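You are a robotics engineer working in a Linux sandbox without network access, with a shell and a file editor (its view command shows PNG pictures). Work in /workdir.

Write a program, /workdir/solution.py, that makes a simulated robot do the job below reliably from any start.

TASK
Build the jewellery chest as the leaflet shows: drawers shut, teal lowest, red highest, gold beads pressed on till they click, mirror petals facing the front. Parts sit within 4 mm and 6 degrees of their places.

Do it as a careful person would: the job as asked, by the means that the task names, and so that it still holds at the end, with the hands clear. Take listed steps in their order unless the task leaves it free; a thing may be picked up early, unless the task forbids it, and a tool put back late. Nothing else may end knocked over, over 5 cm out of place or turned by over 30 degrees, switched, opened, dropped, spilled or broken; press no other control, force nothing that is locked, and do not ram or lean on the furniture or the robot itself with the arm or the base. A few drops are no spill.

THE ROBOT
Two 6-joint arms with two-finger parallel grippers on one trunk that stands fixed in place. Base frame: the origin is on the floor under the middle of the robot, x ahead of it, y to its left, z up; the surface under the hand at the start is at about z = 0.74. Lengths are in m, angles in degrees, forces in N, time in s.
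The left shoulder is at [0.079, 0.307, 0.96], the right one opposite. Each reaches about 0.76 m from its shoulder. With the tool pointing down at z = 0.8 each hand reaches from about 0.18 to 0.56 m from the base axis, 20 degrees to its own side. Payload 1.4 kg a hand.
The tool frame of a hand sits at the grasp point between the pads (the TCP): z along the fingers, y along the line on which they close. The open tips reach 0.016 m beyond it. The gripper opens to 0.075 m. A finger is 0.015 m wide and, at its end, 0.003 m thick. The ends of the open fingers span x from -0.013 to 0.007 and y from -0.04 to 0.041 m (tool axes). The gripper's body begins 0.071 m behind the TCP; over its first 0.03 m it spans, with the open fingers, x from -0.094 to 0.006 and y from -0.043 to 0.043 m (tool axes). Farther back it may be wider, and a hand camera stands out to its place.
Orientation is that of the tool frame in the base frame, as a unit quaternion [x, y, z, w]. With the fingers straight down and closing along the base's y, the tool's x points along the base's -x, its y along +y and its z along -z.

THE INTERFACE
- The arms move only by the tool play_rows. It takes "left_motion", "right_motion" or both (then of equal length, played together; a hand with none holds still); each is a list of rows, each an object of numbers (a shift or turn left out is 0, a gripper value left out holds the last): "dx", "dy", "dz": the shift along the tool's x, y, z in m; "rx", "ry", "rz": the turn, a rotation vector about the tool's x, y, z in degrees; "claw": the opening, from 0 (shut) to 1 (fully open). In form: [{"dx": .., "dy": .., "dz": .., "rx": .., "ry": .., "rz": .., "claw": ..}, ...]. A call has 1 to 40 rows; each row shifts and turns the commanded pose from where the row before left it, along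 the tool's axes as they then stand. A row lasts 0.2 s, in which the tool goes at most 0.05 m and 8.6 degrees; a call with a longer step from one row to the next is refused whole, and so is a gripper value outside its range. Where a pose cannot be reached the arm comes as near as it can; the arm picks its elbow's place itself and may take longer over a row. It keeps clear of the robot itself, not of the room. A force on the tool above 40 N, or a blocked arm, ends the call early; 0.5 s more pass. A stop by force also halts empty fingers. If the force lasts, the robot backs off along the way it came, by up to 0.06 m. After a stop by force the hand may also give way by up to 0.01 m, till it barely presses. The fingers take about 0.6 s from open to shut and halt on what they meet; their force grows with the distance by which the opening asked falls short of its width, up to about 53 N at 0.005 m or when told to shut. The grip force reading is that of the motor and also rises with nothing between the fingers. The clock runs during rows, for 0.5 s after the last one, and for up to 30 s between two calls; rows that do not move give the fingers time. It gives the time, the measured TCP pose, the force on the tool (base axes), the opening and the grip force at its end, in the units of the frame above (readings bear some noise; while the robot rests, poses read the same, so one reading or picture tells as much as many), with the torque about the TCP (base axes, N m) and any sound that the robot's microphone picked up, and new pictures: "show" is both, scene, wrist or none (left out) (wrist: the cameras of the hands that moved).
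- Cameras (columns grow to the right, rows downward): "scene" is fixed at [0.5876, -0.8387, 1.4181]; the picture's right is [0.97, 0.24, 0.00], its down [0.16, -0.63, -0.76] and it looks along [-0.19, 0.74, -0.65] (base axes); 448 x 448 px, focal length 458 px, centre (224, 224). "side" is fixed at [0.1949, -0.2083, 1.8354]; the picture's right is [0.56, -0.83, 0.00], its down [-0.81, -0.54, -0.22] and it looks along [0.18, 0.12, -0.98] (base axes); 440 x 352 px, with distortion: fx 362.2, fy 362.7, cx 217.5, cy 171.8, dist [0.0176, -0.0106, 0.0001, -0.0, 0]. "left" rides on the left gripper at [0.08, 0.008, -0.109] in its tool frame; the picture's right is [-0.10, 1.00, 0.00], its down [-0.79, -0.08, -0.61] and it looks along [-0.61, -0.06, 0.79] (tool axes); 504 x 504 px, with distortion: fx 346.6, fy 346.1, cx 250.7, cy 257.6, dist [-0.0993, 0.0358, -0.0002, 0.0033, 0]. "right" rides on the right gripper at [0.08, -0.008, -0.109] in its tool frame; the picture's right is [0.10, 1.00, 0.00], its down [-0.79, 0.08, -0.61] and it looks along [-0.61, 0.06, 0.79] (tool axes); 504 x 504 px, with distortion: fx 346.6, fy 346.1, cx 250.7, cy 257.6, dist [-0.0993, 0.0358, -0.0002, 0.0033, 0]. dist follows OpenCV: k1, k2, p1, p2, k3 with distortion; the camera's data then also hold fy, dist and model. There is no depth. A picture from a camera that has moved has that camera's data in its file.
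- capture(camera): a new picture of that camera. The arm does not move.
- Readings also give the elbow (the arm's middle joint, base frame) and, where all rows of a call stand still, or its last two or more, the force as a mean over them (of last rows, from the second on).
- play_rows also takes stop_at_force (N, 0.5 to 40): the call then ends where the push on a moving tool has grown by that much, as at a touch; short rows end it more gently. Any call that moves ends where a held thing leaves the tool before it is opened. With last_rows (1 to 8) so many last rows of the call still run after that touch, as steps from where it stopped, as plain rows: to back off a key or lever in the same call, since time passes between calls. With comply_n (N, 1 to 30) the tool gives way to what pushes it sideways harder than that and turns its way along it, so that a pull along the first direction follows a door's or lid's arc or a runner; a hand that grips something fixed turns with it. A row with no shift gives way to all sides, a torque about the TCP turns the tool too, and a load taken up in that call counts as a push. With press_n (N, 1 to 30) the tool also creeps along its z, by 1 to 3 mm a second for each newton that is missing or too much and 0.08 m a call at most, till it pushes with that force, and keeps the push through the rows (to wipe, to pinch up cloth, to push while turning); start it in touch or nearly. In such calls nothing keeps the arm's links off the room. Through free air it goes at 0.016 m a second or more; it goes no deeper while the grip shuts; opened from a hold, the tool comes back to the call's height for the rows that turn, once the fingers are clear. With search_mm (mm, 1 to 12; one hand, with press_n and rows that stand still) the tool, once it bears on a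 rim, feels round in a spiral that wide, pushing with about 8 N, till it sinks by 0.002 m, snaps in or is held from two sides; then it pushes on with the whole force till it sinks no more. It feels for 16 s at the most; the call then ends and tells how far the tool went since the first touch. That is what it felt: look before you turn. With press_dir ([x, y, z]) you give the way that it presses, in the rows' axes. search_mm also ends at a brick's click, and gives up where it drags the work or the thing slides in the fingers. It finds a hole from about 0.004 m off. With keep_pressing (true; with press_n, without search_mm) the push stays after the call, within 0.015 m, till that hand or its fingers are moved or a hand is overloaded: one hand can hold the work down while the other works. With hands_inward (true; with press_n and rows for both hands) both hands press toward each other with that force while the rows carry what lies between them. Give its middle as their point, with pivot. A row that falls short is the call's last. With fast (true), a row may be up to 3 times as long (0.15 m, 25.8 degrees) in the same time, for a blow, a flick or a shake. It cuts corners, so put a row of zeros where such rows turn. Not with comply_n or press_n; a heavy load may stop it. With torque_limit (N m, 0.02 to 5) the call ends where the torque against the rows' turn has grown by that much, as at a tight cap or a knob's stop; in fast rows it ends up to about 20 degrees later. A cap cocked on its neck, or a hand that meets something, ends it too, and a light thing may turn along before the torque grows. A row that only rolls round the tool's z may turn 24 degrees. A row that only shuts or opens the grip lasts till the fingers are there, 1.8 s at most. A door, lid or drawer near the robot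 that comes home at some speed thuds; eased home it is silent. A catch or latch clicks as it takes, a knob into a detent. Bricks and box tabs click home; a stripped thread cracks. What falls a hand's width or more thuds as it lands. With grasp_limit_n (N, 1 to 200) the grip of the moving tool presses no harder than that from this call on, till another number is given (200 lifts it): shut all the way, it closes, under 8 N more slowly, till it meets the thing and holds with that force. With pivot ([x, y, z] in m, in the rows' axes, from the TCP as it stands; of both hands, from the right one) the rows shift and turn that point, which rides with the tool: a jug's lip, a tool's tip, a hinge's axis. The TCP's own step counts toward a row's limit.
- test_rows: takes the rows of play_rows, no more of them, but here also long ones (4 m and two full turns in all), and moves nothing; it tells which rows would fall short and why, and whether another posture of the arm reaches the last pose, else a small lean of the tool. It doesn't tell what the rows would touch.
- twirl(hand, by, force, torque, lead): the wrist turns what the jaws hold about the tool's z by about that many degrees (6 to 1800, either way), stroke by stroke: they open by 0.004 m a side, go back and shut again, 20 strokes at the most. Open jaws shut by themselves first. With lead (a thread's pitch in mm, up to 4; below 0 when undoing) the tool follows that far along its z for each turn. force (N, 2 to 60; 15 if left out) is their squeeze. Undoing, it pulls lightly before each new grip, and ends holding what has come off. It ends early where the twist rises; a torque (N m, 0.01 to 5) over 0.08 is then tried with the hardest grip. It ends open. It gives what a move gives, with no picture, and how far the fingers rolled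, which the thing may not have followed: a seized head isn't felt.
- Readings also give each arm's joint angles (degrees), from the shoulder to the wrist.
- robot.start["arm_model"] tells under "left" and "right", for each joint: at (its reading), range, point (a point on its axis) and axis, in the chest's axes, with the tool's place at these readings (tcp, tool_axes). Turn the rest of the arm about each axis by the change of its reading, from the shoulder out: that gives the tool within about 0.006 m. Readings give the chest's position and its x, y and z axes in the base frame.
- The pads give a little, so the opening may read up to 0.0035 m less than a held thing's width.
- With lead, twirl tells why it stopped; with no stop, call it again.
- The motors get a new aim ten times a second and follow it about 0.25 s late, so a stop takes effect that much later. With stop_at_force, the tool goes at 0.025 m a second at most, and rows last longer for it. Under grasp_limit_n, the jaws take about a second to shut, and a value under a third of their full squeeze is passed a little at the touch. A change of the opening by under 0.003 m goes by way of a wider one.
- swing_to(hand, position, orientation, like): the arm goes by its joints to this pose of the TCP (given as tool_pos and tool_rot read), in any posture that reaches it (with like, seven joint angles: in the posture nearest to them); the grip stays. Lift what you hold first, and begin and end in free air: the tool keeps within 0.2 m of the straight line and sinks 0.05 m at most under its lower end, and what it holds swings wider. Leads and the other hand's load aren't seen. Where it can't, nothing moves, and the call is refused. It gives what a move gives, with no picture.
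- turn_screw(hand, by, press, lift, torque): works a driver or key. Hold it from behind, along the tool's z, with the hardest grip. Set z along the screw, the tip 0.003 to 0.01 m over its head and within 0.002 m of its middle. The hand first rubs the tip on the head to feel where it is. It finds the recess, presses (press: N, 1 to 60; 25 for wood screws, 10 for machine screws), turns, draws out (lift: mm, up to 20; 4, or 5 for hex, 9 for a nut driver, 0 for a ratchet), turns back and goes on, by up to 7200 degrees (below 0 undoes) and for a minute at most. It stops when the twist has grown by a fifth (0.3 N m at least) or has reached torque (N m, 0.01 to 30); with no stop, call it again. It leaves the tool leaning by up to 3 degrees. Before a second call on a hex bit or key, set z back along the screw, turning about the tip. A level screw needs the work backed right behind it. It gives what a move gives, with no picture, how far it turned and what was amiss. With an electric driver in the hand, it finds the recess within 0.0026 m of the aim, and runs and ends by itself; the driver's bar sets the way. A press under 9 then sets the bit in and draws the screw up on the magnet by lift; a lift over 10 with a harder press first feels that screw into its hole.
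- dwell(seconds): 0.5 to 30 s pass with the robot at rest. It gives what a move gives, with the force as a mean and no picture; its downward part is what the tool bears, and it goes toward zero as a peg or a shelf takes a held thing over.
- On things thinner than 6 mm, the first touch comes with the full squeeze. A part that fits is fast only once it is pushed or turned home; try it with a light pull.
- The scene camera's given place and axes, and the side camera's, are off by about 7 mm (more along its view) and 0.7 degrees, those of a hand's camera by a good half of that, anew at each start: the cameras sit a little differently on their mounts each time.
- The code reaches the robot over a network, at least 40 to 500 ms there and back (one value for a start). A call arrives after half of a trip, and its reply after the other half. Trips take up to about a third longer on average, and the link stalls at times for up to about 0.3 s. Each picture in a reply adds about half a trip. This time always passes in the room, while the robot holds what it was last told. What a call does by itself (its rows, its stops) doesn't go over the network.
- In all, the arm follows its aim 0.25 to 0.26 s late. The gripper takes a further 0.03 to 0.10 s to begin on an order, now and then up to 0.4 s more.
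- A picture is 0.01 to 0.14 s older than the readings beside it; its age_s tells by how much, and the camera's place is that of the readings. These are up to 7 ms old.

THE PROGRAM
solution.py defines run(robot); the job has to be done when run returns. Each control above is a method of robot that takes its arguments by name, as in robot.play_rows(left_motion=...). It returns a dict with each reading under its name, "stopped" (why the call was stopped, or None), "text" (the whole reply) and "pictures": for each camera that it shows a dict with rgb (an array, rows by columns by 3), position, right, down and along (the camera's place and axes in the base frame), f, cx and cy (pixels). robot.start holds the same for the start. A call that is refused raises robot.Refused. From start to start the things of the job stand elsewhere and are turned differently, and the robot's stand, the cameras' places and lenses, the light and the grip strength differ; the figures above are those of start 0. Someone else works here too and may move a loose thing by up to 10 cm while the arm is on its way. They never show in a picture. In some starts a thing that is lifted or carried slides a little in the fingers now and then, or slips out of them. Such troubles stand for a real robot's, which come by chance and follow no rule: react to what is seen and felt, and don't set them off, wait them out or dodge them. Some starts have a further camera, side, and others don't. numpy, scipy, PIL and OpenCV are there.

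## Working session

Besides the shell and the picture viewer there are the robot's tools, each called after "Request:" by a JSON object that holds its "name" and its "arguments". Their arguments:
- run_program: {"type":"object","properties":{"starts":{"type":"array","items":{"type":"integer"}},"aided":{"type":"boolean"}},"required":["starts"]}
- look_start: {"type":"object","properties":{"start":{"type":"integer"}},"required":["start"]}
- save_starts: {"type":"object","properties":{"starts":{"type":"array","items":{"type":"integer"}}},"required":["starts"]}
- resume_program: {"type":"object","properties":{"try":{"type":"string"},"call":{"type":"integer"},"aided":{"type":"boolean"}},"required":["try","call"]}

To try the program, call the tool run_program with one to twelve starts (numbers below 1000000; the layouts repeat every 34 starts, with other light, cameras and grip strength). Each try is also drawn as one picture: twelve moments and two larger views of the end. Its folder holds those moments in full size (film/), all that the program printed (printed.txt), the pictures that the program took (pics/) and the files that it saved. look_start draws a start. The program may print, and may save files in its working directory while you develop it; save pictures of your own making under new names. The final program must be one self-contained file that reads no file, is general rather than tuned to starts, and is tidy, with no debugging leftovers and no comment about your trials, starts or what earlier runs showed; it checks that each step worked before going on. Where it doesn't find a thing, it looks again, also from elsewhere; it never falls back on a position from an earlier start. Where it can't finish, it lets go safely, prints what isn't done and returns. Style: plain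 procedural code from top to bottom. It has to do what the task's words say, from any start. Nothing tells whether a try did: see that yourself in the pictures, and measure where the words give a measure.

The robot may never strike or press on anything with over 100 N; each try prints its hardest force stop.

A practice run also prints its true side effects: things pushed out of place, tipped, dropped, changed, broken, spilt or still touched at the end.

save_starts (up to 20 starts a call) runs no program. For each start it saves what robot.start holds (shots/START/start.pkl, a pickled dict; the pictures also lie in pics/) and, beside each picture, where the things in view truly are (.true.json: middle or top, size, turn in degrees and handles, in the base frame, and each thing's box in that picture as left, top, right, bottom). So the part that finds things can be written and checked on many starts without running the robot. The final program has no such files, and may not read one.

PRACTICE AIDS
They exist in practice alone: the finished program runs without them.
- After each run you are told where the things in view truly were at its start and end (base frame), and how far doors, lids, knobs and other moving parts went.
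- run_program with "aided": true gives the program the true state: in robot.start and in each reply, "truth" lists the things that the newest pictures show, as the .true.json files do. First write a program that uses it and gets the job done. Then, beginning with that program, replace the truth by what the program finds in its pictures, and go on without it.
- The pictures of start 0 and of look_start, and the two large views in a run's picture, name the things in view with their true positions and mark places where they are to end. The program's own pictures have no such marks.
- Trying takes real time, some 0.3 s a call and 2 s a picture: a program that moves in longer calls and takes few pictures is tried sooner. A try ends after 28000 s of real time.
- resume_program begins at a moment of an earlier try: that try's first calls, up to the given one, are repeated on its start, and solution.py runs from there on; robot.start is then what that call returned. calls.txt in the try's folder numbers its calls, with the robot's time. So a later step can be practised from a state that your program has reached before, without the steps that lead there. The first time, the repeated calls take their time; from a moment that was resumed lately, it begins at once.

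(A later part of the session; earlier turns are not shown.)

```bash
cd /workdir; ls; wc -l src/*.py; cat src/a_geom.py src/b_arm.py src/c_view.py
```

```text
__pycache__
build.py
dev.py
kin.py
lg
mk.py
pics
runs
shots
solution.py
src
start0
tmp
tools.py
vis0.py
xlib.py
   84 src/a_geom.py
  121 src/b_arm.py
  119 src/c_view.py
   96 src/d_shape.py
   81 src/e_parts.py
  203 src/f_move.py
  128 src/g_look.py
   86 src/h_fit.py
   90 src/i_find.py
   36 src/j_survey.py
  153 src/k_plan.py
  204 src/l_act.py
   61 src/m_run.py
 1462 total
import numpy as np
import cv2
from scipy import ndimage
from scipy.spatial import ConvexHull
from scipy.spatial.transform import Rotation

# Lengths are in mm, angles in degrees, poses are 4 x 4 matrices.  The work frame is that of the
# project board: the origin lies on its surface under the middle of the plinth's jig, x points
# away from the robot and z up.

HANDS = ("left", "right")
OTHER = {"left": "right", "right": "left"}
X, Y, Z = np.eye(3)


# ---------------------------------------------------------------- poses (single or stacked)

def turn(vector):
    """Rotation matrix of a rotation vector."""
    vector = np.array(vector, float)
    return Rotation.from_rotvec(vector.reshape(-1, 3), degrees=True).as_matrix().reshape(vector.shape + (3,))


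def turn_of(R):
    """Rotation vector of a rotation matrix."""
    return Rotation.from_matrix(R[..., :3, :3].reshape(-1, 3, 3)).as_rotvec(degrees=True).reshape(R.shape[:-2] + (3,))


def pose(position=(0, 0, 0), R=np.eye(3)):
    position = np.asarray(position, float)
    T = np.zeros(np.broadcast_shapes(position.shape[:-1], R.shape[:-2]) + (4, 4))
    T[..., :3, :3], T[..., :3, 3], T[..., 3, 3] = R, position, 1
    return T


def inverse(T):
    return np.linalg.inv(T)


def apply(T, points):
    points = np.asarray(points, float)
    return points @ T[..., :3, :3].swapaxes(-1, -2) + (T[..., :3, 3] if T.ndim == 2 else T[..., None, :3, 3])


def shifted(T, shift):
    return pose(T[..., :3, 3] + shift, T[..., :3, :3])


def nudged(T, step):
    """T shifted by step[:3] and turned about its own origin by step[3:], in the outer axes."""
    step = np.asarray(step, float)
    return pose(T[..., :3, 3] + step[..., :3], turn(step[..., 3:]) @ T[..., :3, :3])


def difference(A, B):
    """The step that nudges B to A."""
    return np.concatenate([A[..., :3, 3] - B[..., :3, 3],
                           turn_of(A[..., :3, :3] @ B[..., :3, :3].swapaxes(-1, -2))], -1)


def length(vector):
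    return np.linalg.norm(vector, axis=-1)


def unit(vector):
    return vector / length(vector)[..., None]


def cross(a, b):
    """Cross product along the last axis; much quicker than numpy's for small arrays."""
    return a[..., [1, 2, 0]] * b[..., [2, 0, 1]] - a[..., [2, 0, 1]] * b[..., [1, 2, 0]]


def tool_pose(position, yaw=0.0, pitch=0.0, roll=0.0):
    """Fingers down, pitched away from the hand camera, then turned about the vertical."""
    return pose(position, turn(Z * yaw) @ turn(-Y * pitch) @ turn(X * roll) @ np.diag([-1.0, 1, -1]))


def part_pose(position, yaw=0.0):
    return pose(position, turn(Z * yaw))


def yaw_of(T):
    return float(np.degrees(np.arctan2(T[1, 0], T[0, 0])))


# ---------------------------------------------------------------- the arms and their errors

# Joint angles count from the posture with the upper arm upright and the forearm and the fingers
# pointing ahead.  LINKS leads from each joint to the next in that posture, and last to the TCP.
AXES = np.array([Z, Y, Y, Y, Z, X])
LINKS = np.array([[20, 0, 0], [0, 0, 264], [245, 0, 60], [74, 0, 0], [0, 0, 0], [166.3, 0, -44]])
TOOL = turn(Y * 90)
# The elbow is kept well bent: nearly straight, it is not where its reading says.
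LIMITS = np.array([[-140, 140], [-88, 118], [-54, 85], [-88, 88], [-88, 88], [-118, 118]])
STRAIGHT_ELBOW = -76.2

# What is learnt about an arm from its camera's pictures, with its spread before the first one:
# joint offsets, sag per N m, place and tilt of the arm's base, and the camera's seat on the hand.
OFFSET, SAG, BASE, SEAT = slice(0, 6), slice(6, 12), slice(12, 18), slice(18, 24)
USUAL_ERROR = np.r_[np.zeros(6), 0, 0.04, 0.08, 0.3, 1.0, 0, np.zeros(12)]
ERROR_SPREAD = np.r_[0.7, 0.8, 0.8, 3.5, 2, 3, 0.001, 0.04, 0.06, 0.3, 0.5, 0.001,
                     80, 100, 8, 0.5, 1.0, 1.5, 4, 4, 4, 0.4, 0.4, 0.4]


def new_arm(start, hand):
    chest = pose(1000 * np.array(start["chest position"]), np.array(start["chest axes"], float).T)
    foot = apply(chest, 1000 * np.array(start["arm_model"][hand]["point"][0]) * [1, 1, 0])
    reading = read_pose(start, hand)
    return {"name": hand, "foot": pose(foot, turn(turn_of(chest))), "board": np.eye(4),
            "camera": inverse(reading) @ given_pose(start["pictures"][hand]),
            "error": USUAL_ERROR.copy(), "usual": USUAL_ERROR.copy(), "doubt": np.diag(ERROR_SPREAD ** 2),
            "spread": ERROR_SPREAD.copy(), "sightings": []}


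def read_pose(reply, hand):
    return pose(1000 * np.array(reply[hand + "_tool_pos"]), Rotation.from_quat(reply[hand + "_tool_rot"]).as_matrix())


def given_pose(picture):
    axes = np.array([picture["right"], picture["down"], picture["along"]], float).T
    return pose(1000 * np.array(picture["position"], float), turn(turn_of(axes)))


def forward(base, q):
    """Tool pose at joint angles q, and the pose of each link with its origin in its joint."""
    turns, T, links = pose(R=turn(np.asarray(q)[..., None] * AXES)), base, []
    for i in range(6):
        links.append(T @ turns[..., i, :, :])
        T = links[-1] @ pose(LINKS[i])
    return T @ pose(R=TOOL), np.stack(links, -3)


def joints_for(base, T):
    """Joint angles for a tool pose.  Beyond reach the elbow's angle goes on past straight."""
    T = inverse(base) @ T @ pose(R=TOOL.T) @ pose(-LINKS[5])
    x, y, z = np.moveaxis(T[..., :3, 3], -1, 0)
    swivel = np.degrees(np.arctan2(y, x))
    R = turn(-swivel[..., None] * Z) @ T[..., :3, :3]
    dip, side = np.arctan2(-R[..., 2, 0], R[..., 0, 0]), np.arcsin(np.clip(R[..., 1, 0], -1, 1))
    roll = np.arctan2(-R[..., 1, 2], R[..., 1, 1])
    out, up = np.hypot(x, y) - LINKS[0, 0] - LINKS[3, 0] * np.cos(dip), z + LINKS[3, 0] * np.sin(dip)
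    upper, fore = length(LINKS[1]), length(LINKS[2])
    cosine = (out ** 2 + up ** 2 - upper ** 2 - fore ** 2) / (2 * upper * fore)
    bend = np.arccos(np.clip(cosine, -1, 1))
    shoulder = np.degrees(np.arctan2(out, up) - np.arctan2(fore * np.sin(bend), upper + fore * np.cos(bend)))
    elbow = np.degrees(bend) + STRAIGHT_ELBOW
    return np.stack([swivel, shoulder, elbow - 100 * np.maximum(cosine - 1, 0), np.degrees(dip) - shoulder - elbow,
                     np.degrees(side), np.degrees(roll)], -1)


def gravity_torques(q):
    tool, links = forward(np.eye(4), q)
    points, axes = links[..., :3, 3], (links[..., :3, :3] @ AXES[..., None])[..., 0]
    shares = np.array([[0, .5, .5, 0, 0, 0], [0, 0, .5, .5, 0, 0], [0, 0, 0, .3, .7, 0], [0, 0, 0, 0, 0, 1]])
    centres = np.concatenate([shares @ points, apply(tool, [[-40, 0, -90]])], -2)
    borne = np.triu(np.ones((6, 5)), -1) * 9.81 * np.array([1.3, 1.0, 0.4, 0.4, 0.6])
    return (axes * cross(borne @ centres - borne.sum(1)[:, None] * points, -Z)).sum(-1) / 1000


def true_base(arm):
    return inverse(arm["board"]) @ nudged(arm["foot"], arm["error"][BASE])


def bend_of(arm, q):
    """How far the joints truly are from their readings."""
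    return arm["error"][OFFSET] + arm["error"][SAG] * gravity_torques(q)


def camera_seat(arm):
    return nudged(np.eye(4), arm["error"][SEAT]) @ arm["camera"]


def twists(points, axes, at):
    """Shift of the point `at` and turn, per degree about each of the axes (as columns)."""
    return np.vstack([np.radians(cross(axes, at - points)).T, axes.T])


def true_camera(arm, q):
    """The camera's pose in the work frame at joint angles as read, and its slopes by the errors."""
    base = true_base(arm)
    tool, links = forward(base, q + bend_of(arm, q))
    camera = tool @ camera_seat(arm)
    by_joint = twists(links[:, :3, 3], (links[:, :3, :3] @ AXES[..., None])[..., 0], camera[:3, 3])
    outer = inverse(arm["board"])[:3, :3]
    by_base, by_seat = (np.hstack([np.vstack([R, 0 * R]), twists(T[None, :3, 3], R.T, camera[:3, 3])])
                        for T, R in ((base, outer), (tool, tool[:3, :3])))
    return camera, np.hstack([by_joint, by_joint * gravity_torques(q), by_base, by_seat])


def learn_errors(arm):
    """Fits the arm's errors to all sightings: camera poses found on the board, with their weights."""
    for _ in range(4):
        H = np.diag(arm["spread"] ** -2.0)
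        g = H @ (arm["usual"] - arm["error"])
        for q, seen, weight in arm["sightings"]:
            camera, A = true_camera(arm, q)
            miss = difference(seen, camera)
            trust = 1 / (1 + miss @ weight @ miss / 30) if len(arm["sightings"]) > 4 else 1
            H, g = H + trust * A.T @ weight @ A, g + trust * A.T @ weight @ miss
        step = np.linalg.solve(H, g)
        arm["error"] = arm["error"] + step
        if np.abs(step).max() < 0.2:
            break
    arm["doubt"] = np.linalg.inv(H)


# ---------------------------------------------------------------- pictures

GRID = 20.0
GRID_PHASE = np.array([2.0, 0.0])


def new_view(picture):
    """A picture with its lens data, and the camera's pose in the robot's frame as it is given."""
    lens = np.array([[picture["f"], 0, picture["cx"]], [0, picture.get("fy", picture["f"]), picture["cy"]], [0, 0, 1.0]])
    rgb = np.ascontiguousarray(picture["rgb"][..., :3])
    return {"rgb": rgb, "log": np.log(cv2.GaussianBlur(rgb.astype(np.float32), (0, 0), 0.7) + 12),
            "lens": lens, "dist": np.array(picture.get("dist", np.zeros(5)), float),
            "given": given_pose(picture)}


def rays_of(view, pixels):
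    """Directions, in the camera's axes, in which these pixels look."""
    flat = cv2.undistortPointsIter(np.asarray(pixels, float).reshape(-1, 1, 2), view["lens"], view["dist"],
                                   None, None, (3, 20, 1e-9)).reshape(-1, 2)
    return np.c_[flat, np.ones(len(flat))]


def pixels_of(view, points, camera=None):
    """Where points of the work frame show in the picture."""
    local = apply(inverse(view["pose"] if camera is None else camera), points)
    depth = np.maximum(local[..., 2], 1.0)
    x, y = local[..., 0] / depth, local[..., 1] / depth
    (k1, k2, p1, p2, k3), lens = view["dist"], view["lens"]
    r2 = np.minimum(x * x + y * y, 2.0)
    scale = 1 + r2 * (k1 + r2 * (k2 + r2 * k3))
    return np.stack([lens[0, 0] * (x * scale + 2 * p1 * x * y + p2 * (r2 + 2 * x * x)) + lens[0, 2],
                     lens[1, 1] * (y * scale + 2 * p2 * x * y + p1 * (r2 + 2 * y * y)) + lens[1, 2]], -1)


def sample(image, pixels):
    """Interpolated values of an image at an array of pixels."""
    pixels = np.asarray(pixels, np.float32)
    flat = pixels.reshape(-1, 2)
    flat = np.pad(flat, ((0, -len(flat) % 256 or 256), (0, 0))).reshape(-1, 256, 2)
    values = cv2.remap(image, flat[..., 0], flat[..., 1], cv2.INTER_LINEAR, borderMode=cv2.BORDER_REPLICATE)
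    return values.reshape((-1,) + image.shape[2:])[:pixels.size // 2].reshape(pixels.shape[:-1] + image.shape[2:])


def in_picture(view, pixels, margin=3):
    rows, columns = view["rgb"].shape[:2]
    return ((pixels > margin) & (pixels < np.array([columns, rows]) - 1 - margin)).all(-1)


def pale_lines(view):
    """Points on thin pale lines over an even, cool ground, with the lines' normals."""
    grey = np.log(view["rgb"].astype(np.float32).mean(2) + 8)
    gx, gy, xx, xy, yy = (ndimage.gaussian_filter(grey, 1.2, order=order)
                          for order in ((0, 1), (1, 0), (0, 2), (1, 1), (2, 0)))
    half = np.hypot((xx - yy) / 2, xy)
    across, along = (xx + yy) / 2 - half, (xx + yy) / 2 + half
    angle = np.arctan2(2 * xy, xx - yy) / 2 + np.pi / 2
    nx, ny = np.cos(angle), np.sin(angle)
    offset = -(gx * nx + gy * ny) / np.minimum(across, -1e-6)
    crest = (across < -0.008) & (np.abs(along) < -0.35 * across) & (np.abs(offset) * np.maximum(abs(nx), abs(ny)) <= 0.5)
    rows, columns = np.nonzero(crest)
    normals = np.c_[nx[crest], ny[crest]]
    pixels = np.c_[columns, rows] + offset[crest][:, None] * normals
    one, middle, two = (sample(view["log"], pixels + side * normals) for side in (-3.5, 0, 3.5))
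    ground = (one + two) / 2
    contrast = (middle - ground).mean(1)
    good = (in_picture(view, pixels, 4) & (np.abs(one - two).max(1) < 0.09) & (contrast > 0.025) & (contrast < 0.5)
            & (ground[:, 0] - ground[:, 2] < 0.25))
    return pixels[good], normals[good]


def grid_fit(view, pixels, normals, guess, spread):
    """The camera's pose from the board's grid, up to whole squares, and its weight matrix.

    spread tells how far off the guess may be in mm and degrees.  Gives None without enough grid."""
    if len(pixels) < 80:
        return None
    rays = rays_of(view, pixels)
    planes = unit(cross(rays, rays_of(view, pixels + normals[:, ::-1] * [-1, 1])))
    R, centre = guess[:3, :3], guess[:3, 3].copy()
    for width in np.geomspace(max(0.04, np.radians(3 * spread[1])), 0.03, 10):
        outer = planes @ R.T
        across = (np.abs(outer[:, 1]) > np.abs(outer[:, 0])).astype(int)
        miss, A = outer[np.arange(len(outer)), 1 - across], cross(outer, np.eye(3)[1 - across])
        trust, prior = (1 + (miss / width) ** 2) ** -2, 100 / spread[1] ** 4
        pull = prior * np.radians(turn_of(R @ guess[:3, :3].T))
        R = turn(-np.degrees(np.linalg.solve(A.T @ (A * trust[:, None]) + prior * np.eye(3), A.T @ (trust * miss) + pull))) @ R
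    outer = rays @ R.T
    keep = (np.abs(miss) < 0.12) & (outer[:, 2] < -0.15 * length(outer))
    rays, across, slopes = rays[keep], across[keep], outer[keep, :2] / -outer[keep, 2:]
    if len(rays) < 80:
        return None
    apart = length(slopes[::len(rays) // 40, None] - slopes) * centre[2]
    apart = apart[np.minimum(*[((apart < 45) & (across == k)).sum(1) for k in (0, 1)]).argmax()]
    heights = centre[2] + np.arange(-3 * spread[0], 3 * spread[0] + 0.1, 0.5)
    waves = np.stack([np.exp(2j * np.pi / GRID * heights[:, None] * slopes[(apart < 60) & (across == k), k]).sum(1)
                      for k in (0, 1)], 1)
    best = np.abs(waves).sum(1).argmax()
    place = GRID_PHASE - np.angle(waves[best]) * GRID / (2 * np.pi)
    centre = np.r_[place + GRID * np.round((centre[:2] - place) / GRID), heights[best]]
    each, phase, direction = np.arange(len(rays)), GRID_PHASE[across], np.eye(3)[1 - across]
    for reach, width in zip((60, 60, 80, 110, 150, 200, 280, 900, 900, 900), (6, 4, 4, 3, 3, 3, 3, 2, 1.5, 1.5)):
        outer = rays @ R.T
        hit = centre[across] - centre[2] * outer[each, across] / outer[:, 2]
        to_line = np.zeros_like(outer)
        to_line[each, across], to_line[:, 2] = np.round((hit - phase) / GRID) * GRID + phase - centre[across], -centre[2]
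        plane = cross(to_line, direction)
        scale = view["lens"][0, 0] / length((plane @ R)[:, :2])
        miss = (plane * outer).sum(1) * scale
        A = np.c_[cross(outer, direction), np.radians(cross(outer, plane))] * scale[:, None]
        trust = np.clip(1 - (miss / width) ** 2, 0, 1) ** 2 * (apart < reach)
        H = A.T @ (A * trust[:, None])
        step = -np.linalg.solve(H + np.diag([0.02] * 3 + [1.0] * 3), A.T @ (trust * miss))
        centre, R = centre + step[:3], turn(step[3:]) @ R
    hits = np.abs(miss) < 0.8
    if hits.mean() < 0.75 or min((hits & (across == k)).sum() for k in (0, 1)) < 30:
        return None
    return pose(centre, R), H
```

```bash
cd /workdir; cat src/d_shape.py src/e_parts.py src/f_move.py
```

```text
# ---------------------------------------------------------------- shapes made of convex pieces

def box(x, y, z):
    return np.array([[a, b, c] for a in x for b in y for c in z], float)


def plate(outline, y):
    """An outline of (half width, height) pairs, mirrored in x, between two values of y."""
    return np.array([[side * half, b, z] for half, z in outline for side in (-1, 1) for b in y], float)


def lathed(outline, sides=16):
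    """An outline of (radius, height) pairs, turned about z."""
    angles = np.arange(sides) * 2 * np.pi / sides
    return np.array([[r * np.cos(a), r * np.sin(a), z] for r, z in outline for a in angles])


def spaced(a, b, step):
    count = max(1, int(round(length(b - a) / step)))
    return a + (np.arange(count)[:, None] + 0.5) / count * (b - a)


def new_shape(pieces, marks=(), step=3.0):
    """Planes, edge points and face points of (colour, corners) pieces; marks are openings on faces.

    A row of edges holds a point, the edge's direction, and the normals of the two faces there."""
    planes, edges, faces = [], [], []
    for colour, corners in list(pieces) + list(marks):
        hull = ConvexHull(corners)
        normals, own = hull.equations[:, :3], np.unique(hull.equations.round(5) + 0.0, axis=0)
        planes.append(own)
        for i, triangle in enumerate(hull.simplices):
            for k, j in enumerate(hull.neighbors[i]):
                a, b = corners[np.delete(triangle, k)]
                if j > i and normals[i] @ normals[j] < 0.999 and length(b - a) > 0.8:
                    edges += [(len(planes) - 1, colour, [p, unit(b - a), normals[i], normals[j]]) for p in spaced(a, b, step)]
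        for plane in own if len(planes) <= len(pieces) else []:
            rim = corners[np.abs(corners @ plane[:3] + plane[3]) < 0.01]
            u = unit(rim[1] - rim[0])
            axes = np.array([u, cross(plane[:3], u)])
            low, high = ((rim - rim[0]) @ axes.T).min(0), ((rim - rim[0]) @ axes.T).max(0)
            spots = np.stack(np.meshgrid(*[spaced(low[[k]], high[[k]], 2 * step) for k in (0, 1)]), -1).reshape(-1, 2)
            spots = rim[0] + spots @ axes
            spots = spots[(spots @ own[:, :3].T + own[:, 3]).max(1) < 0.01]
            faces += [(colour, [p, plane[:3]]) for p in (spots if len(spots) else [rim.mean(0)])]
    most = max(map(len, planes))
    corners = np.vstack([corners for _, corners in pieces])
    shape = {"planes": np.array([np.resize(own, (most, 4)) for own in planes[:len(pieces)]]),
             "pieces": [each for _, each in pieces], "corners": corners, "low": corners.min(0), "high": corners.max(0)}
    owner, colours, edges = (np.array(column) for column in zip(*edges))
    across = 0.3 * (edges[:, 2] - edges[:, 3])
    bare = np.minimum(distance_to(shape, edges[:, 0] + across), distance_to(shape, edges[:, 0] - across)) > 0.001
    bare |= (owner >= len(pieces)) & (distance_to(shape, edges[:, 0]) > 0.01)
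    shape["edges"], shape["edge colours"] = edges[bare], colours[bare]
    colours, faces = (np.array(column) for column in zip(*faces))
    bare = distance_to(shape, faces[:, 0] + 0.2 * faces[:, 1]) > 0.1
    shape["faces"], shape["face colours"] = faces[bare], colours[bare]
    shape["skin"] = np.vstack([corners, shape["edges"][::2, 0], shape["faces"][::2, 0]])
    return shape


def distance_to(shape, points):
    """At least this far are points, given in the shape's frame, from it; below zero inside."""
    planes = shape["planes"]
    heights = points @ planes[..., :3].reshape(-1, 3).T + planes[..., 3].ravel()
    return heights.reshape((len(points),) + planes.shape[:2]).max(2).min(1)


def clearance(points, bodies, enough=30.0):
    """Each point's distance from the nearest of the (shape, pose) bodies, up to `enough`."""
    flat = points.reshape(-1, 3)
    gaps, low, high = np.full(len(flat), float(enough)), flat.min(0), flat.max(0)
    for shape, T in bodies:
        corners = apply(T, shape["corners"])
        if (corners.min(0) - enough < high).all() and (corners.max(0) + enough > low).all():
            near = np.nonzero(((flat > corners.min(0) - enough) & (flat < corners.max(0) + enough)).all(1))[0]
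            gaps[near] = np.minimum(gaps[near], distance_to(shape, apply(inverse(T), flat[near])))
    return gaps.reshape(points.shape[:-1])


def hidden(points, eye, bodies, margin):
    """Which of the points the bodies, grown by the margin, hide from the eye."""
    blocked, rays = np.zeros(len(points), bool), unit(points - eye)
    for shape, T in bodies:
        middle, radius = apply(T, (shape["low"] + shape["high"]) / 2) - eye, length(shape["high"] - shape["low"]) / 2
        near = np.nonzero(~blocked & (length(cross(rays, middle)) < radius + 5))[0]
        normals, offsets = shape["planes"][..., :3], shape["planes"][..., 3] - margin
        here = np.tensordot(apply(inverse(T), points[near]), normals, (1, 2)) + offsets
        there = normals @ apply(inverse(T), eye) + offsets
        share = here / np.where(here == there, 1e-9, here - there)
        enter = np.where(here > 0, np.where(there < 0, share, 2), 0).max(2)
        leave = np.where((here <= 0) & (there > 0), share, 1).min(2)
        blocked[near] = (enter < leave).any(1)
    return blocked


# ---------------------------------------------------------------- the kit and the hands

def jig_shape():
    arms = (((53, 64), (41, 70)), ((35, 53), (59, 70)))
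    return new_shape([("card", box(a * np.array(x), b * np.array(y), (0, 10))) for x, y in arms for a in (-1, 1) for b in (-1, 1)]
                     + [("card", box((2, 52), (122, 264), (0, 17))), ("card", box((-129, -97), (122, 264), (0, 13)))])


def plinth_shape():
    slots = [((-13.5, 16.5), (41.35, 46.65)), ((-13.5, 16.5), (-46.65, -41.35)), ((34.35, 39.65), (-15, 15))]
    return new_shape([("marble", box((-52, 52), (-58, 58), (0, 22)))], [("slot", box(x, y, (21.95, 22.05))) for x, y in slots])


def tab(half, root, tip):
    """A tab that tapers on all sides towards its tip."""
    return "card", np.vstack([box((-half, half), (-2.2, 2.2), (root, tip + 3 * np.sign(root - tip))),
                              box((1.7 - half, half - 1.7), (-0.5, 0.5), (tip,))])


def panel_shape(half, runners):
    pieces = [("panel", box((-half, half), (-2.5, 2.5), (0, 108.5))), tab(14.5, 0, -15), tab(14.5, 108.5, 115.5)]
    return new_shape(pieces + [("card", box((-31, 31), (-9.5, -2.5), (z - 4, z))) for z in runners])


def top_shape():
    return new_shape([("marble", box((-47, 47), (-55, 55), (0, 11))), ("gold", box((9, 27), (-50, 50), (11, 22)))],
                     [("slot", box((15.25, 20.75), (y - 6.5, y + 6.5), (21.95, 22.05))) for y in (-36.5, 0, 36.5)])


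def drawer_shape(colour):
    sides = [np.array([[x, side * y, z] for x, y in ((0, 37), (0, 40), (63, 40), (66.5, 37.5), (66.5, 37)) for z in (0.5, 30.5)])
             for side in (-1, 1)]
    peg = apply(pose((-5, 0, 16.5), turn(-Y * 90)), lathed([(3, 0), (3, 8), (2, 9.5)], 8))
    return new_shape([(colour, box((-5, 0), (-45, 45), (0, 33))), ("card", box((63.5, 66.5), (-37, 37), (0.5, 30.5))),
                      ("card", box((0, 63.5), (-37, 37), (0.5, 3.5))), ("card", peg)] + [("card", side) for side in sides])


def petal_shape(scale):
    outline = scale * np.array([(10, 0), (15, 2.5), (18.5, 6.5), (20.5, 12.5), (21.3, 20), (20.5, 31.5), (18, 41.5),
                                (13.5, 51.5), (7, 61.5), (0.3, 69)])
    return new_shape([("petal", plate(outline, (-3, 2.5))), tab(6, 0, -10.5)])


def finger_pieces(side, gap=0):
    """From sections of (height, far side, thickness); the side towards the camera is straight."""
    sections = [np.array([[x, side * (y + gap / 2), z] for x in (far, 6.3) for y in (0, thick)])
                for z, far, thick in ((16, -5, 1.6), (-3, -20, 5), (-23, -36, 11), (-42, -58, 20), (-60, -88, 23))]
    return [("hand", np.vstack(pair)) for pair in zip(sections[:-1], sections[1:])]


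SHAPES = {
    "jig": jig_shape(), "plinth": plinth_shape(), "side": panel_shape(38, (36, 72)), "back": panel_shape(40.5, ()),
    "top": top_shape(), "teal": drawer_shape("teal"), "purple": drawer_shape("purple"), "red": drawer_shape("red"),
    "bead": new_shape([("gold", lathed([(5.7, -7.5), (8, -4.5), (9, -1.5), (9, 1.5), (8, 4.5), (5.7, 7.5)]))]),
    "tall": petal_shape(1.0), "short": petal_shape(0.66),
}
FINGERS = {side: new_shape(finger_pieces(side), step=3.5) for side in (-1, 1)}
PALM = new_shape([("hand", box((-94, 8), (-44, 44), (-82, -60))), ("hand", box((-78, -10), (-33, 33), (-200, -82)))], step=7)
MOUNT = new_shape([("hand", box((-10, 76), (-13, 13), (-124, -112))), ("hand", box((76, 104), (-20, 20), (-130, -101)))], step=6)

FOREARM = new_shape([("hand", np.vstack([box((-35, 30), (-36, 36), (-35, 75)), box((215, 280), (-36, 36), (25, 95))]))], step=9)
WRIST = new_shape([("hand", box((0, 108), (-36, 36), (-35, 92)))], step=8)
TRUNK = new_shape([("hand", box((-200, 100), (-430, 430), (-300, -60))), ("hand", box((-200, 0), (-130, 130), (-60, 800)))]
                  + [("hand", box((-90, 90), (y - 90, y + 90), (-60, 30))) for y in (-300, 300)], step=100)
TABLE = new_shape([("card", box((-230, 500), (-700, 700), (-60, 0))),
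                   ("card", np.vstack([box((122, 390), (-340, 340), (0,)), box((240, 330), (-340, 340), (262,))]))], step=100)

# Where the kit is laid out: kind, place and turn.  Each part is looked for before it is touched.
LAYOUT = {
    "jig": ("jig", (0, 0, 0), 0), "plinth": ("plinth", (0, 0, 0), 0),
    "first side panel": ("side", (27, 135, 17.5), 0), "second side panel": ("side", (27, 193, 17.5), 0),
    "back panel": ("back", (27, 251, 17.5), 0),
    "tall petal": ("tall", (-113, 135, 13), 0), "first short petal": ("short", (-113, 193, 13), 0),
    "second short petal": ("short", (-113, 251, 13), 0),
    "teal drawer": ("teal", (-128, -165, 0), 0), "purple drawer": ("purple", (2, -165, 0), 0), "red drawer": ("red", (2, -295, 0), 0),
}
# The parts that lie about freely, and where the search for them begins.
STREWN = {"top": ("top", (-60, 370, 0), 0), "first bead": ("bead", (-108, -265, 7.5), 0),
          "second bead": ("bead", (-108, -315, 7.5), 0), "third bead": ("bead", (-108, -365, 7.5), 0)}


# ---------------------------------------------------------------- the state of the work

def new_world(robot):
    """A part's pose is in the work frame, or in the tool frame of the hand that holds it."""
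    world = {"robot": robot, "chance": np.random.default_rng(0), "arms": {hand: new_arm(robot.start, hand) for hand in HANDS},
             "parts": {name: {"kind": kind, "shape": SHAPES[kind], "pose": part_pose(place, yaw), "holder": None,
                              "known": name in LAYOUT} for name, (kind, place, yaw) in {**LAYOUT, **STREWN}.items()}}
    note(world, robot.start)
    for arm in world["arms"].values():
        arm.update(aim=arm["q"], bias=np.zeros(6), local=np.eye(4), board=pose((500, 0, 748)))
    return world


def note(world, reply):
    world["reply"] = reply
    for hand, arm in world["arms"].items():
        arm["q"], arm["gap"] = joints_for(arm["foot"], read_pose(reply, hand)), 1000 * reply[hand + "_finger_gap"]
    return reply


def tool_at(arm, q=None):
    """The tool's true pose in the work frame at joint angles as read, by default the present ones."""
    q = arm["q"] if q is None else q
    return forward(arm["local"] @ true_base(arm), q + bend_of(arm, q))[0]


def joints_to(arm, T):
    """The joint readings at which the tool truly is at T."""
    q = joints_for(arm["local"] @ true_base(arm), T)
    return q - bend_of(arm, q - bend_of(arm, q))


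def joint_margin(arm, q):
    """Degrees to the nearest joint limit, by the readings or truly."""
    return np.min([np.minimum(each - LIMITS[:, 0], LIMITS[:, 1] - each).min(-1) for each in (q, q + bend_of(arm, q))], 0)


def pose_of(world, name):
    part = world["parts"][name]
    return part["pose"] if part["holder"] is None else tool_at(world["arms"][part["holder"]]) @ part["pose"]


def held_by(world, hand):
    return [name for name, part in world["parts"].items() if part["holder"] == hand]


def part_bodies(world, but=()):
    return [(part["shape"], pose_of(world, name)) for name, part in world["parts"].items() if part["known"] and name not in but]


def between_arms(world):
    return np.mean([true_base(arm)[:3, 3] for arm in world["arms"].values()], 0)


def obstacles(world, but=()):
    return [(TABLE, np.eye(4)), (TRUNK, pose(between_arms(world)))] + part_bodies(world, but)


def hand_bodies(T, gap):
    return [(PALM, T)] + [(FINGERS[side], T @ pose(Y * side * gap / 2)) for side in (-1, 1)] + [(MOUNT, T)]


def arm_bodies(arm, q=None, gap=None, as_read=False):
    q = arm["q"] if q is None else q
    tool, links = forward(arm["foot"], q) if as_read else forward(arm["local"] @ true_base(arm), q + bend_of(arm, q))
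    return hand_bodies(tool, arm["gap"] if gap is None else gap) + [(FOREARM, links[..., 2, :, :]), (WRIST, links[..., 3, :, :])]


def skin_of(bodies):
    return np.concatenate([apply(T, shape["skin"]) for shape, T in bodies], -2)


def room(arm, q, gap, bodies, load=()):
    """How clear of the bodies the arm and its load stay, for each of these postures."""
    own = arm_bodies(arm, q, gap)
    tool, corners = own[0][1], np.vstack([apply(T, shape["corners"]) for shape, T in bodies])
    return np.minimum(clearance(skin_of(own + [(shape, tool @ T) for shape, T in load]), bodies).min(-1),
                      clearance(apply(inverse(tool), corners), hand_bodies(np.eye(4), gap) + list(load)).min(-1))


def leeway(arm, q, other, other_q):
    """How far these postures are from where the robot's own guard, going by the readings, parts the arms."""
    own, others = arm_bodies(arm, q, as_read=True), arm_bodies(other, other_q, as_read=True)
    return np.minimum(clearance(skin_of(own), others[4:], 50).min(-1), clearance(skin_of(own[4:]), others[:3], 50).min(-1)) - 15


def free_room(world, hand, q, gap):
    """How clear of everything, the other arm included, this arm and what it holds stay."""
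    arm, other, held = world["arms"][hand], world["arms"][OTHER[hand]], held_by(world, hand)
    load = [(world["parts"][name]["shape"], world["parts"][name]["pose"]) for name in held]
    return np.minimum(room(arm, q, gap, obstacles(world, held) + arm_bodies(other), load), leeway(arm, q, other, other["q"]))


# ---------------------------------------------------------------- moving

# By this much each joint's command has to lead before the joint follows.  An arm's "aim" is its
# command in joint angles, and its "bias" the lead that it needs besides, against its weight.
FRICTION = np.array([0.2, 0.5, 0.6, 0.6, 0.4, 0.4])


def paced(arm, corners, speed):
    """Joint angles row by row along a path in joint space, easing in and out; speed in mm a row."""
    dense = np.vstack([np.linspace(a, b, 12, endpoint=False) for a, b in zip(corners[:-1], corners[1:])] + [corners[-1]])
    poses = forward(arm["foot"], dense)[0]
    steps = difference(poses[1:], poses[:-1])
    rows = np.r_[0, np.cumsum(np.maximum(length(steps[:, :3]), 5.5 * length(steps[:, 3:])) / speed + 1e-9)]
    count = int(np.ceil(rows[-1])) + (2 if rows[-1] > 2 else 0)
    shares = np.cumsum(np.minimum(np.minimum(np.arange(count), np.arange(count)[::-1]) + 1, 3))
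    return np.stack([np.interp(shares / shares[-1] * rows[-1], rows, column) for column in dense.T], 1)


def play(world, hand, aims, claw=None, **options):
    """Commands these joint angles, one a row.  Tells whether all rows were played."""
    arm = world["arms"][hand]
    for first in range(0, len(aims), 40):
        chunk = np.array(aims[first:first + 40])
        poses = forward(arm["foot"], np.vstack([arm["aim"], chunk]))[0]
        rows = [dict(zip(("dx", "dy", "dz", "rx", "ry", "rz"), map(float, np.r_[step[:3, 3] / 1000, turn_of(step)])))
                for step in inverse(poses[:-1]) @ poses[1:]]
        if claw is not None:
            rows[0]["claw"] = float(np.clip(claw / 75, 0, 1))
        reply = note(world, world["robot"].play_rows(**{hand + "_motion": rows}, **options))
        if reply["stopped"] or "short by" in reply["text"]:
            arm["aim"], arm["stray"] = arm["q"] + (0 if "measured one" in reply["text"] else arm["bias"]), True
            return False
        arm["aim"] = chunk[-1]
    return True


def set_claw(world, hand, gap):
    play(world, hand, [world["arms"][hand]["aim"]] * 3, gap)


def resync(world, hand):
    """Sets the commanded pose anew to where the hand is; for free air only."""
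    arm = world["arms"][hand]
    T = forward(arm["foot"], arm["q"])[0]
    arm["aim"], arm["stray"] = arm["q"], False
    note(world, world["robot"].swing_to(hand=hand, position=(T[:3, 3] / 1000).tolist(), like=world["reply"][hand + "_joint angles"],
                                        orientation=Rotation.from_matrix(T[:3, :3]).as_quat().tolist()))


def glide(world, hand, T, speed=10):
    """Moves the tool straight to T, leading each joint by its friction."""
    arm = world["arms"][hand]
    way = joints_to(arm, nudged(tool_at(arm), np.linspace(0, 1, 7)[:, None] * difference(T, tool_at(arm))))
    lead = arm["bias"] + FRICTION * np.clip(np.diff(way, axis=0) / 0.02, -1, 1)
    return play(world, hand, paced(arm, np.vstack([arm["aim"], way[0] + lead[0], way[1:] + lead]), speed))


def stroke(world, hand, T, way, back, beyond=0.0):
    """Draws back from T and comes forward along the way, so that each joint stops from a known side."""
    arm = world["arms"][hand]
    start, end = joints_to(arm, shifted(T, np.outer([-back, beyond], way)))
    lead = FRICTION * np.where(end - start > -0.02, 1, -1)
    drawn = paced(arm, np.array([arm["aim"], start + arm["bias"] - 1.8 * lead]), 14)
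    forth = np.linspace(start, end, 2 + int((back + beyond) / 6)) + arm["bias"] + lead
    return play(world, hand, np.vstack([drawn, drawn[-1], forth]))


def arrive(world, hand, T, way, back, within):
    """Strokes up to T until the tool stops that near it, learning the arm's bias meanwhile."""
    arm = world["arms"][hand]
    for gain in (1.0, 0.7, 0.6, 0.5, 0.5):
        if not stroke(world, hand, T, way, back):
            return False
        miss = difference(tool_at(arm), T)
        close = length(miss[:3]) < within and length(miss[3:]) < 0.8
        arm["bias"] = arm["bias"] + (0.5 if close else gain) * np.clip(joints_to(arm, T) - arm["q"], -2, 2)
        if close:
            break
    return length(miss[:3]) < 2 * within + 1


def travel(world, hand, goal, claw=None, speed=34, wanted=20):
    """Takes the arm through free air to these joint angles, by a detour where the direct way isn't clear."""
    arm, chance = world["arms"][hand], world["chance"]
    gap, ends = max(arm["gap"], claw or 0), np.array([arm["q"], goal])
    at_ends, best = free_room(world, hand, ends, gap), (-np.inf, None)
    for size in np.r_[0, np.linspace(3, 45, 100)]:
        swerve = size * (chance.normal(size=(2, 6)) * (0.4, 0.4, 0.6, 0.6, 0.3, 0.3) + (0, -1, 0.4, 0.5, 0, 0))
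        corners = np.vstack([ends[0], np.clip(ends + swerve, LIMITS[:, 0] + 7, LIMITS[:, 1] - 7), ends[1]]) if size else ends
        way = paced(arm, corners, 16)
        from_ends = length(tool_at(arm, way)[:, None, :3, 3] - tool_at(arm, ends)[:, :3, 3])
        spare = (free_room(world, hand, way, gap) - np.minimum(wanted, (at_ends - 2 + from_ends / 6).min(1))).min()
        if spare > best[0]:
            best = spare, corners
        if spare >= -size / 10:
            break
    if best[0] < -10:
        return False
    if arm["stray"] and at_ends[0] > 15:
        resync(world, hand)
    arm["local"] = np.eye(4)
    rows = paced(arm, np.vstack([arm["aim"], best[1][1:] + arm["bias"]]), speed)
    return play(world, hand, np.vstack([rows, rows[-1]]), claw)


def park(world, hand):
    rest = np.array([20 if hand == "left" else -20, -15, 0, 75, 0, 0.0])
    return np.abs(world["arms"][hand]["q"] - rest).max() < 4 or travel(world, hand, rest)
```

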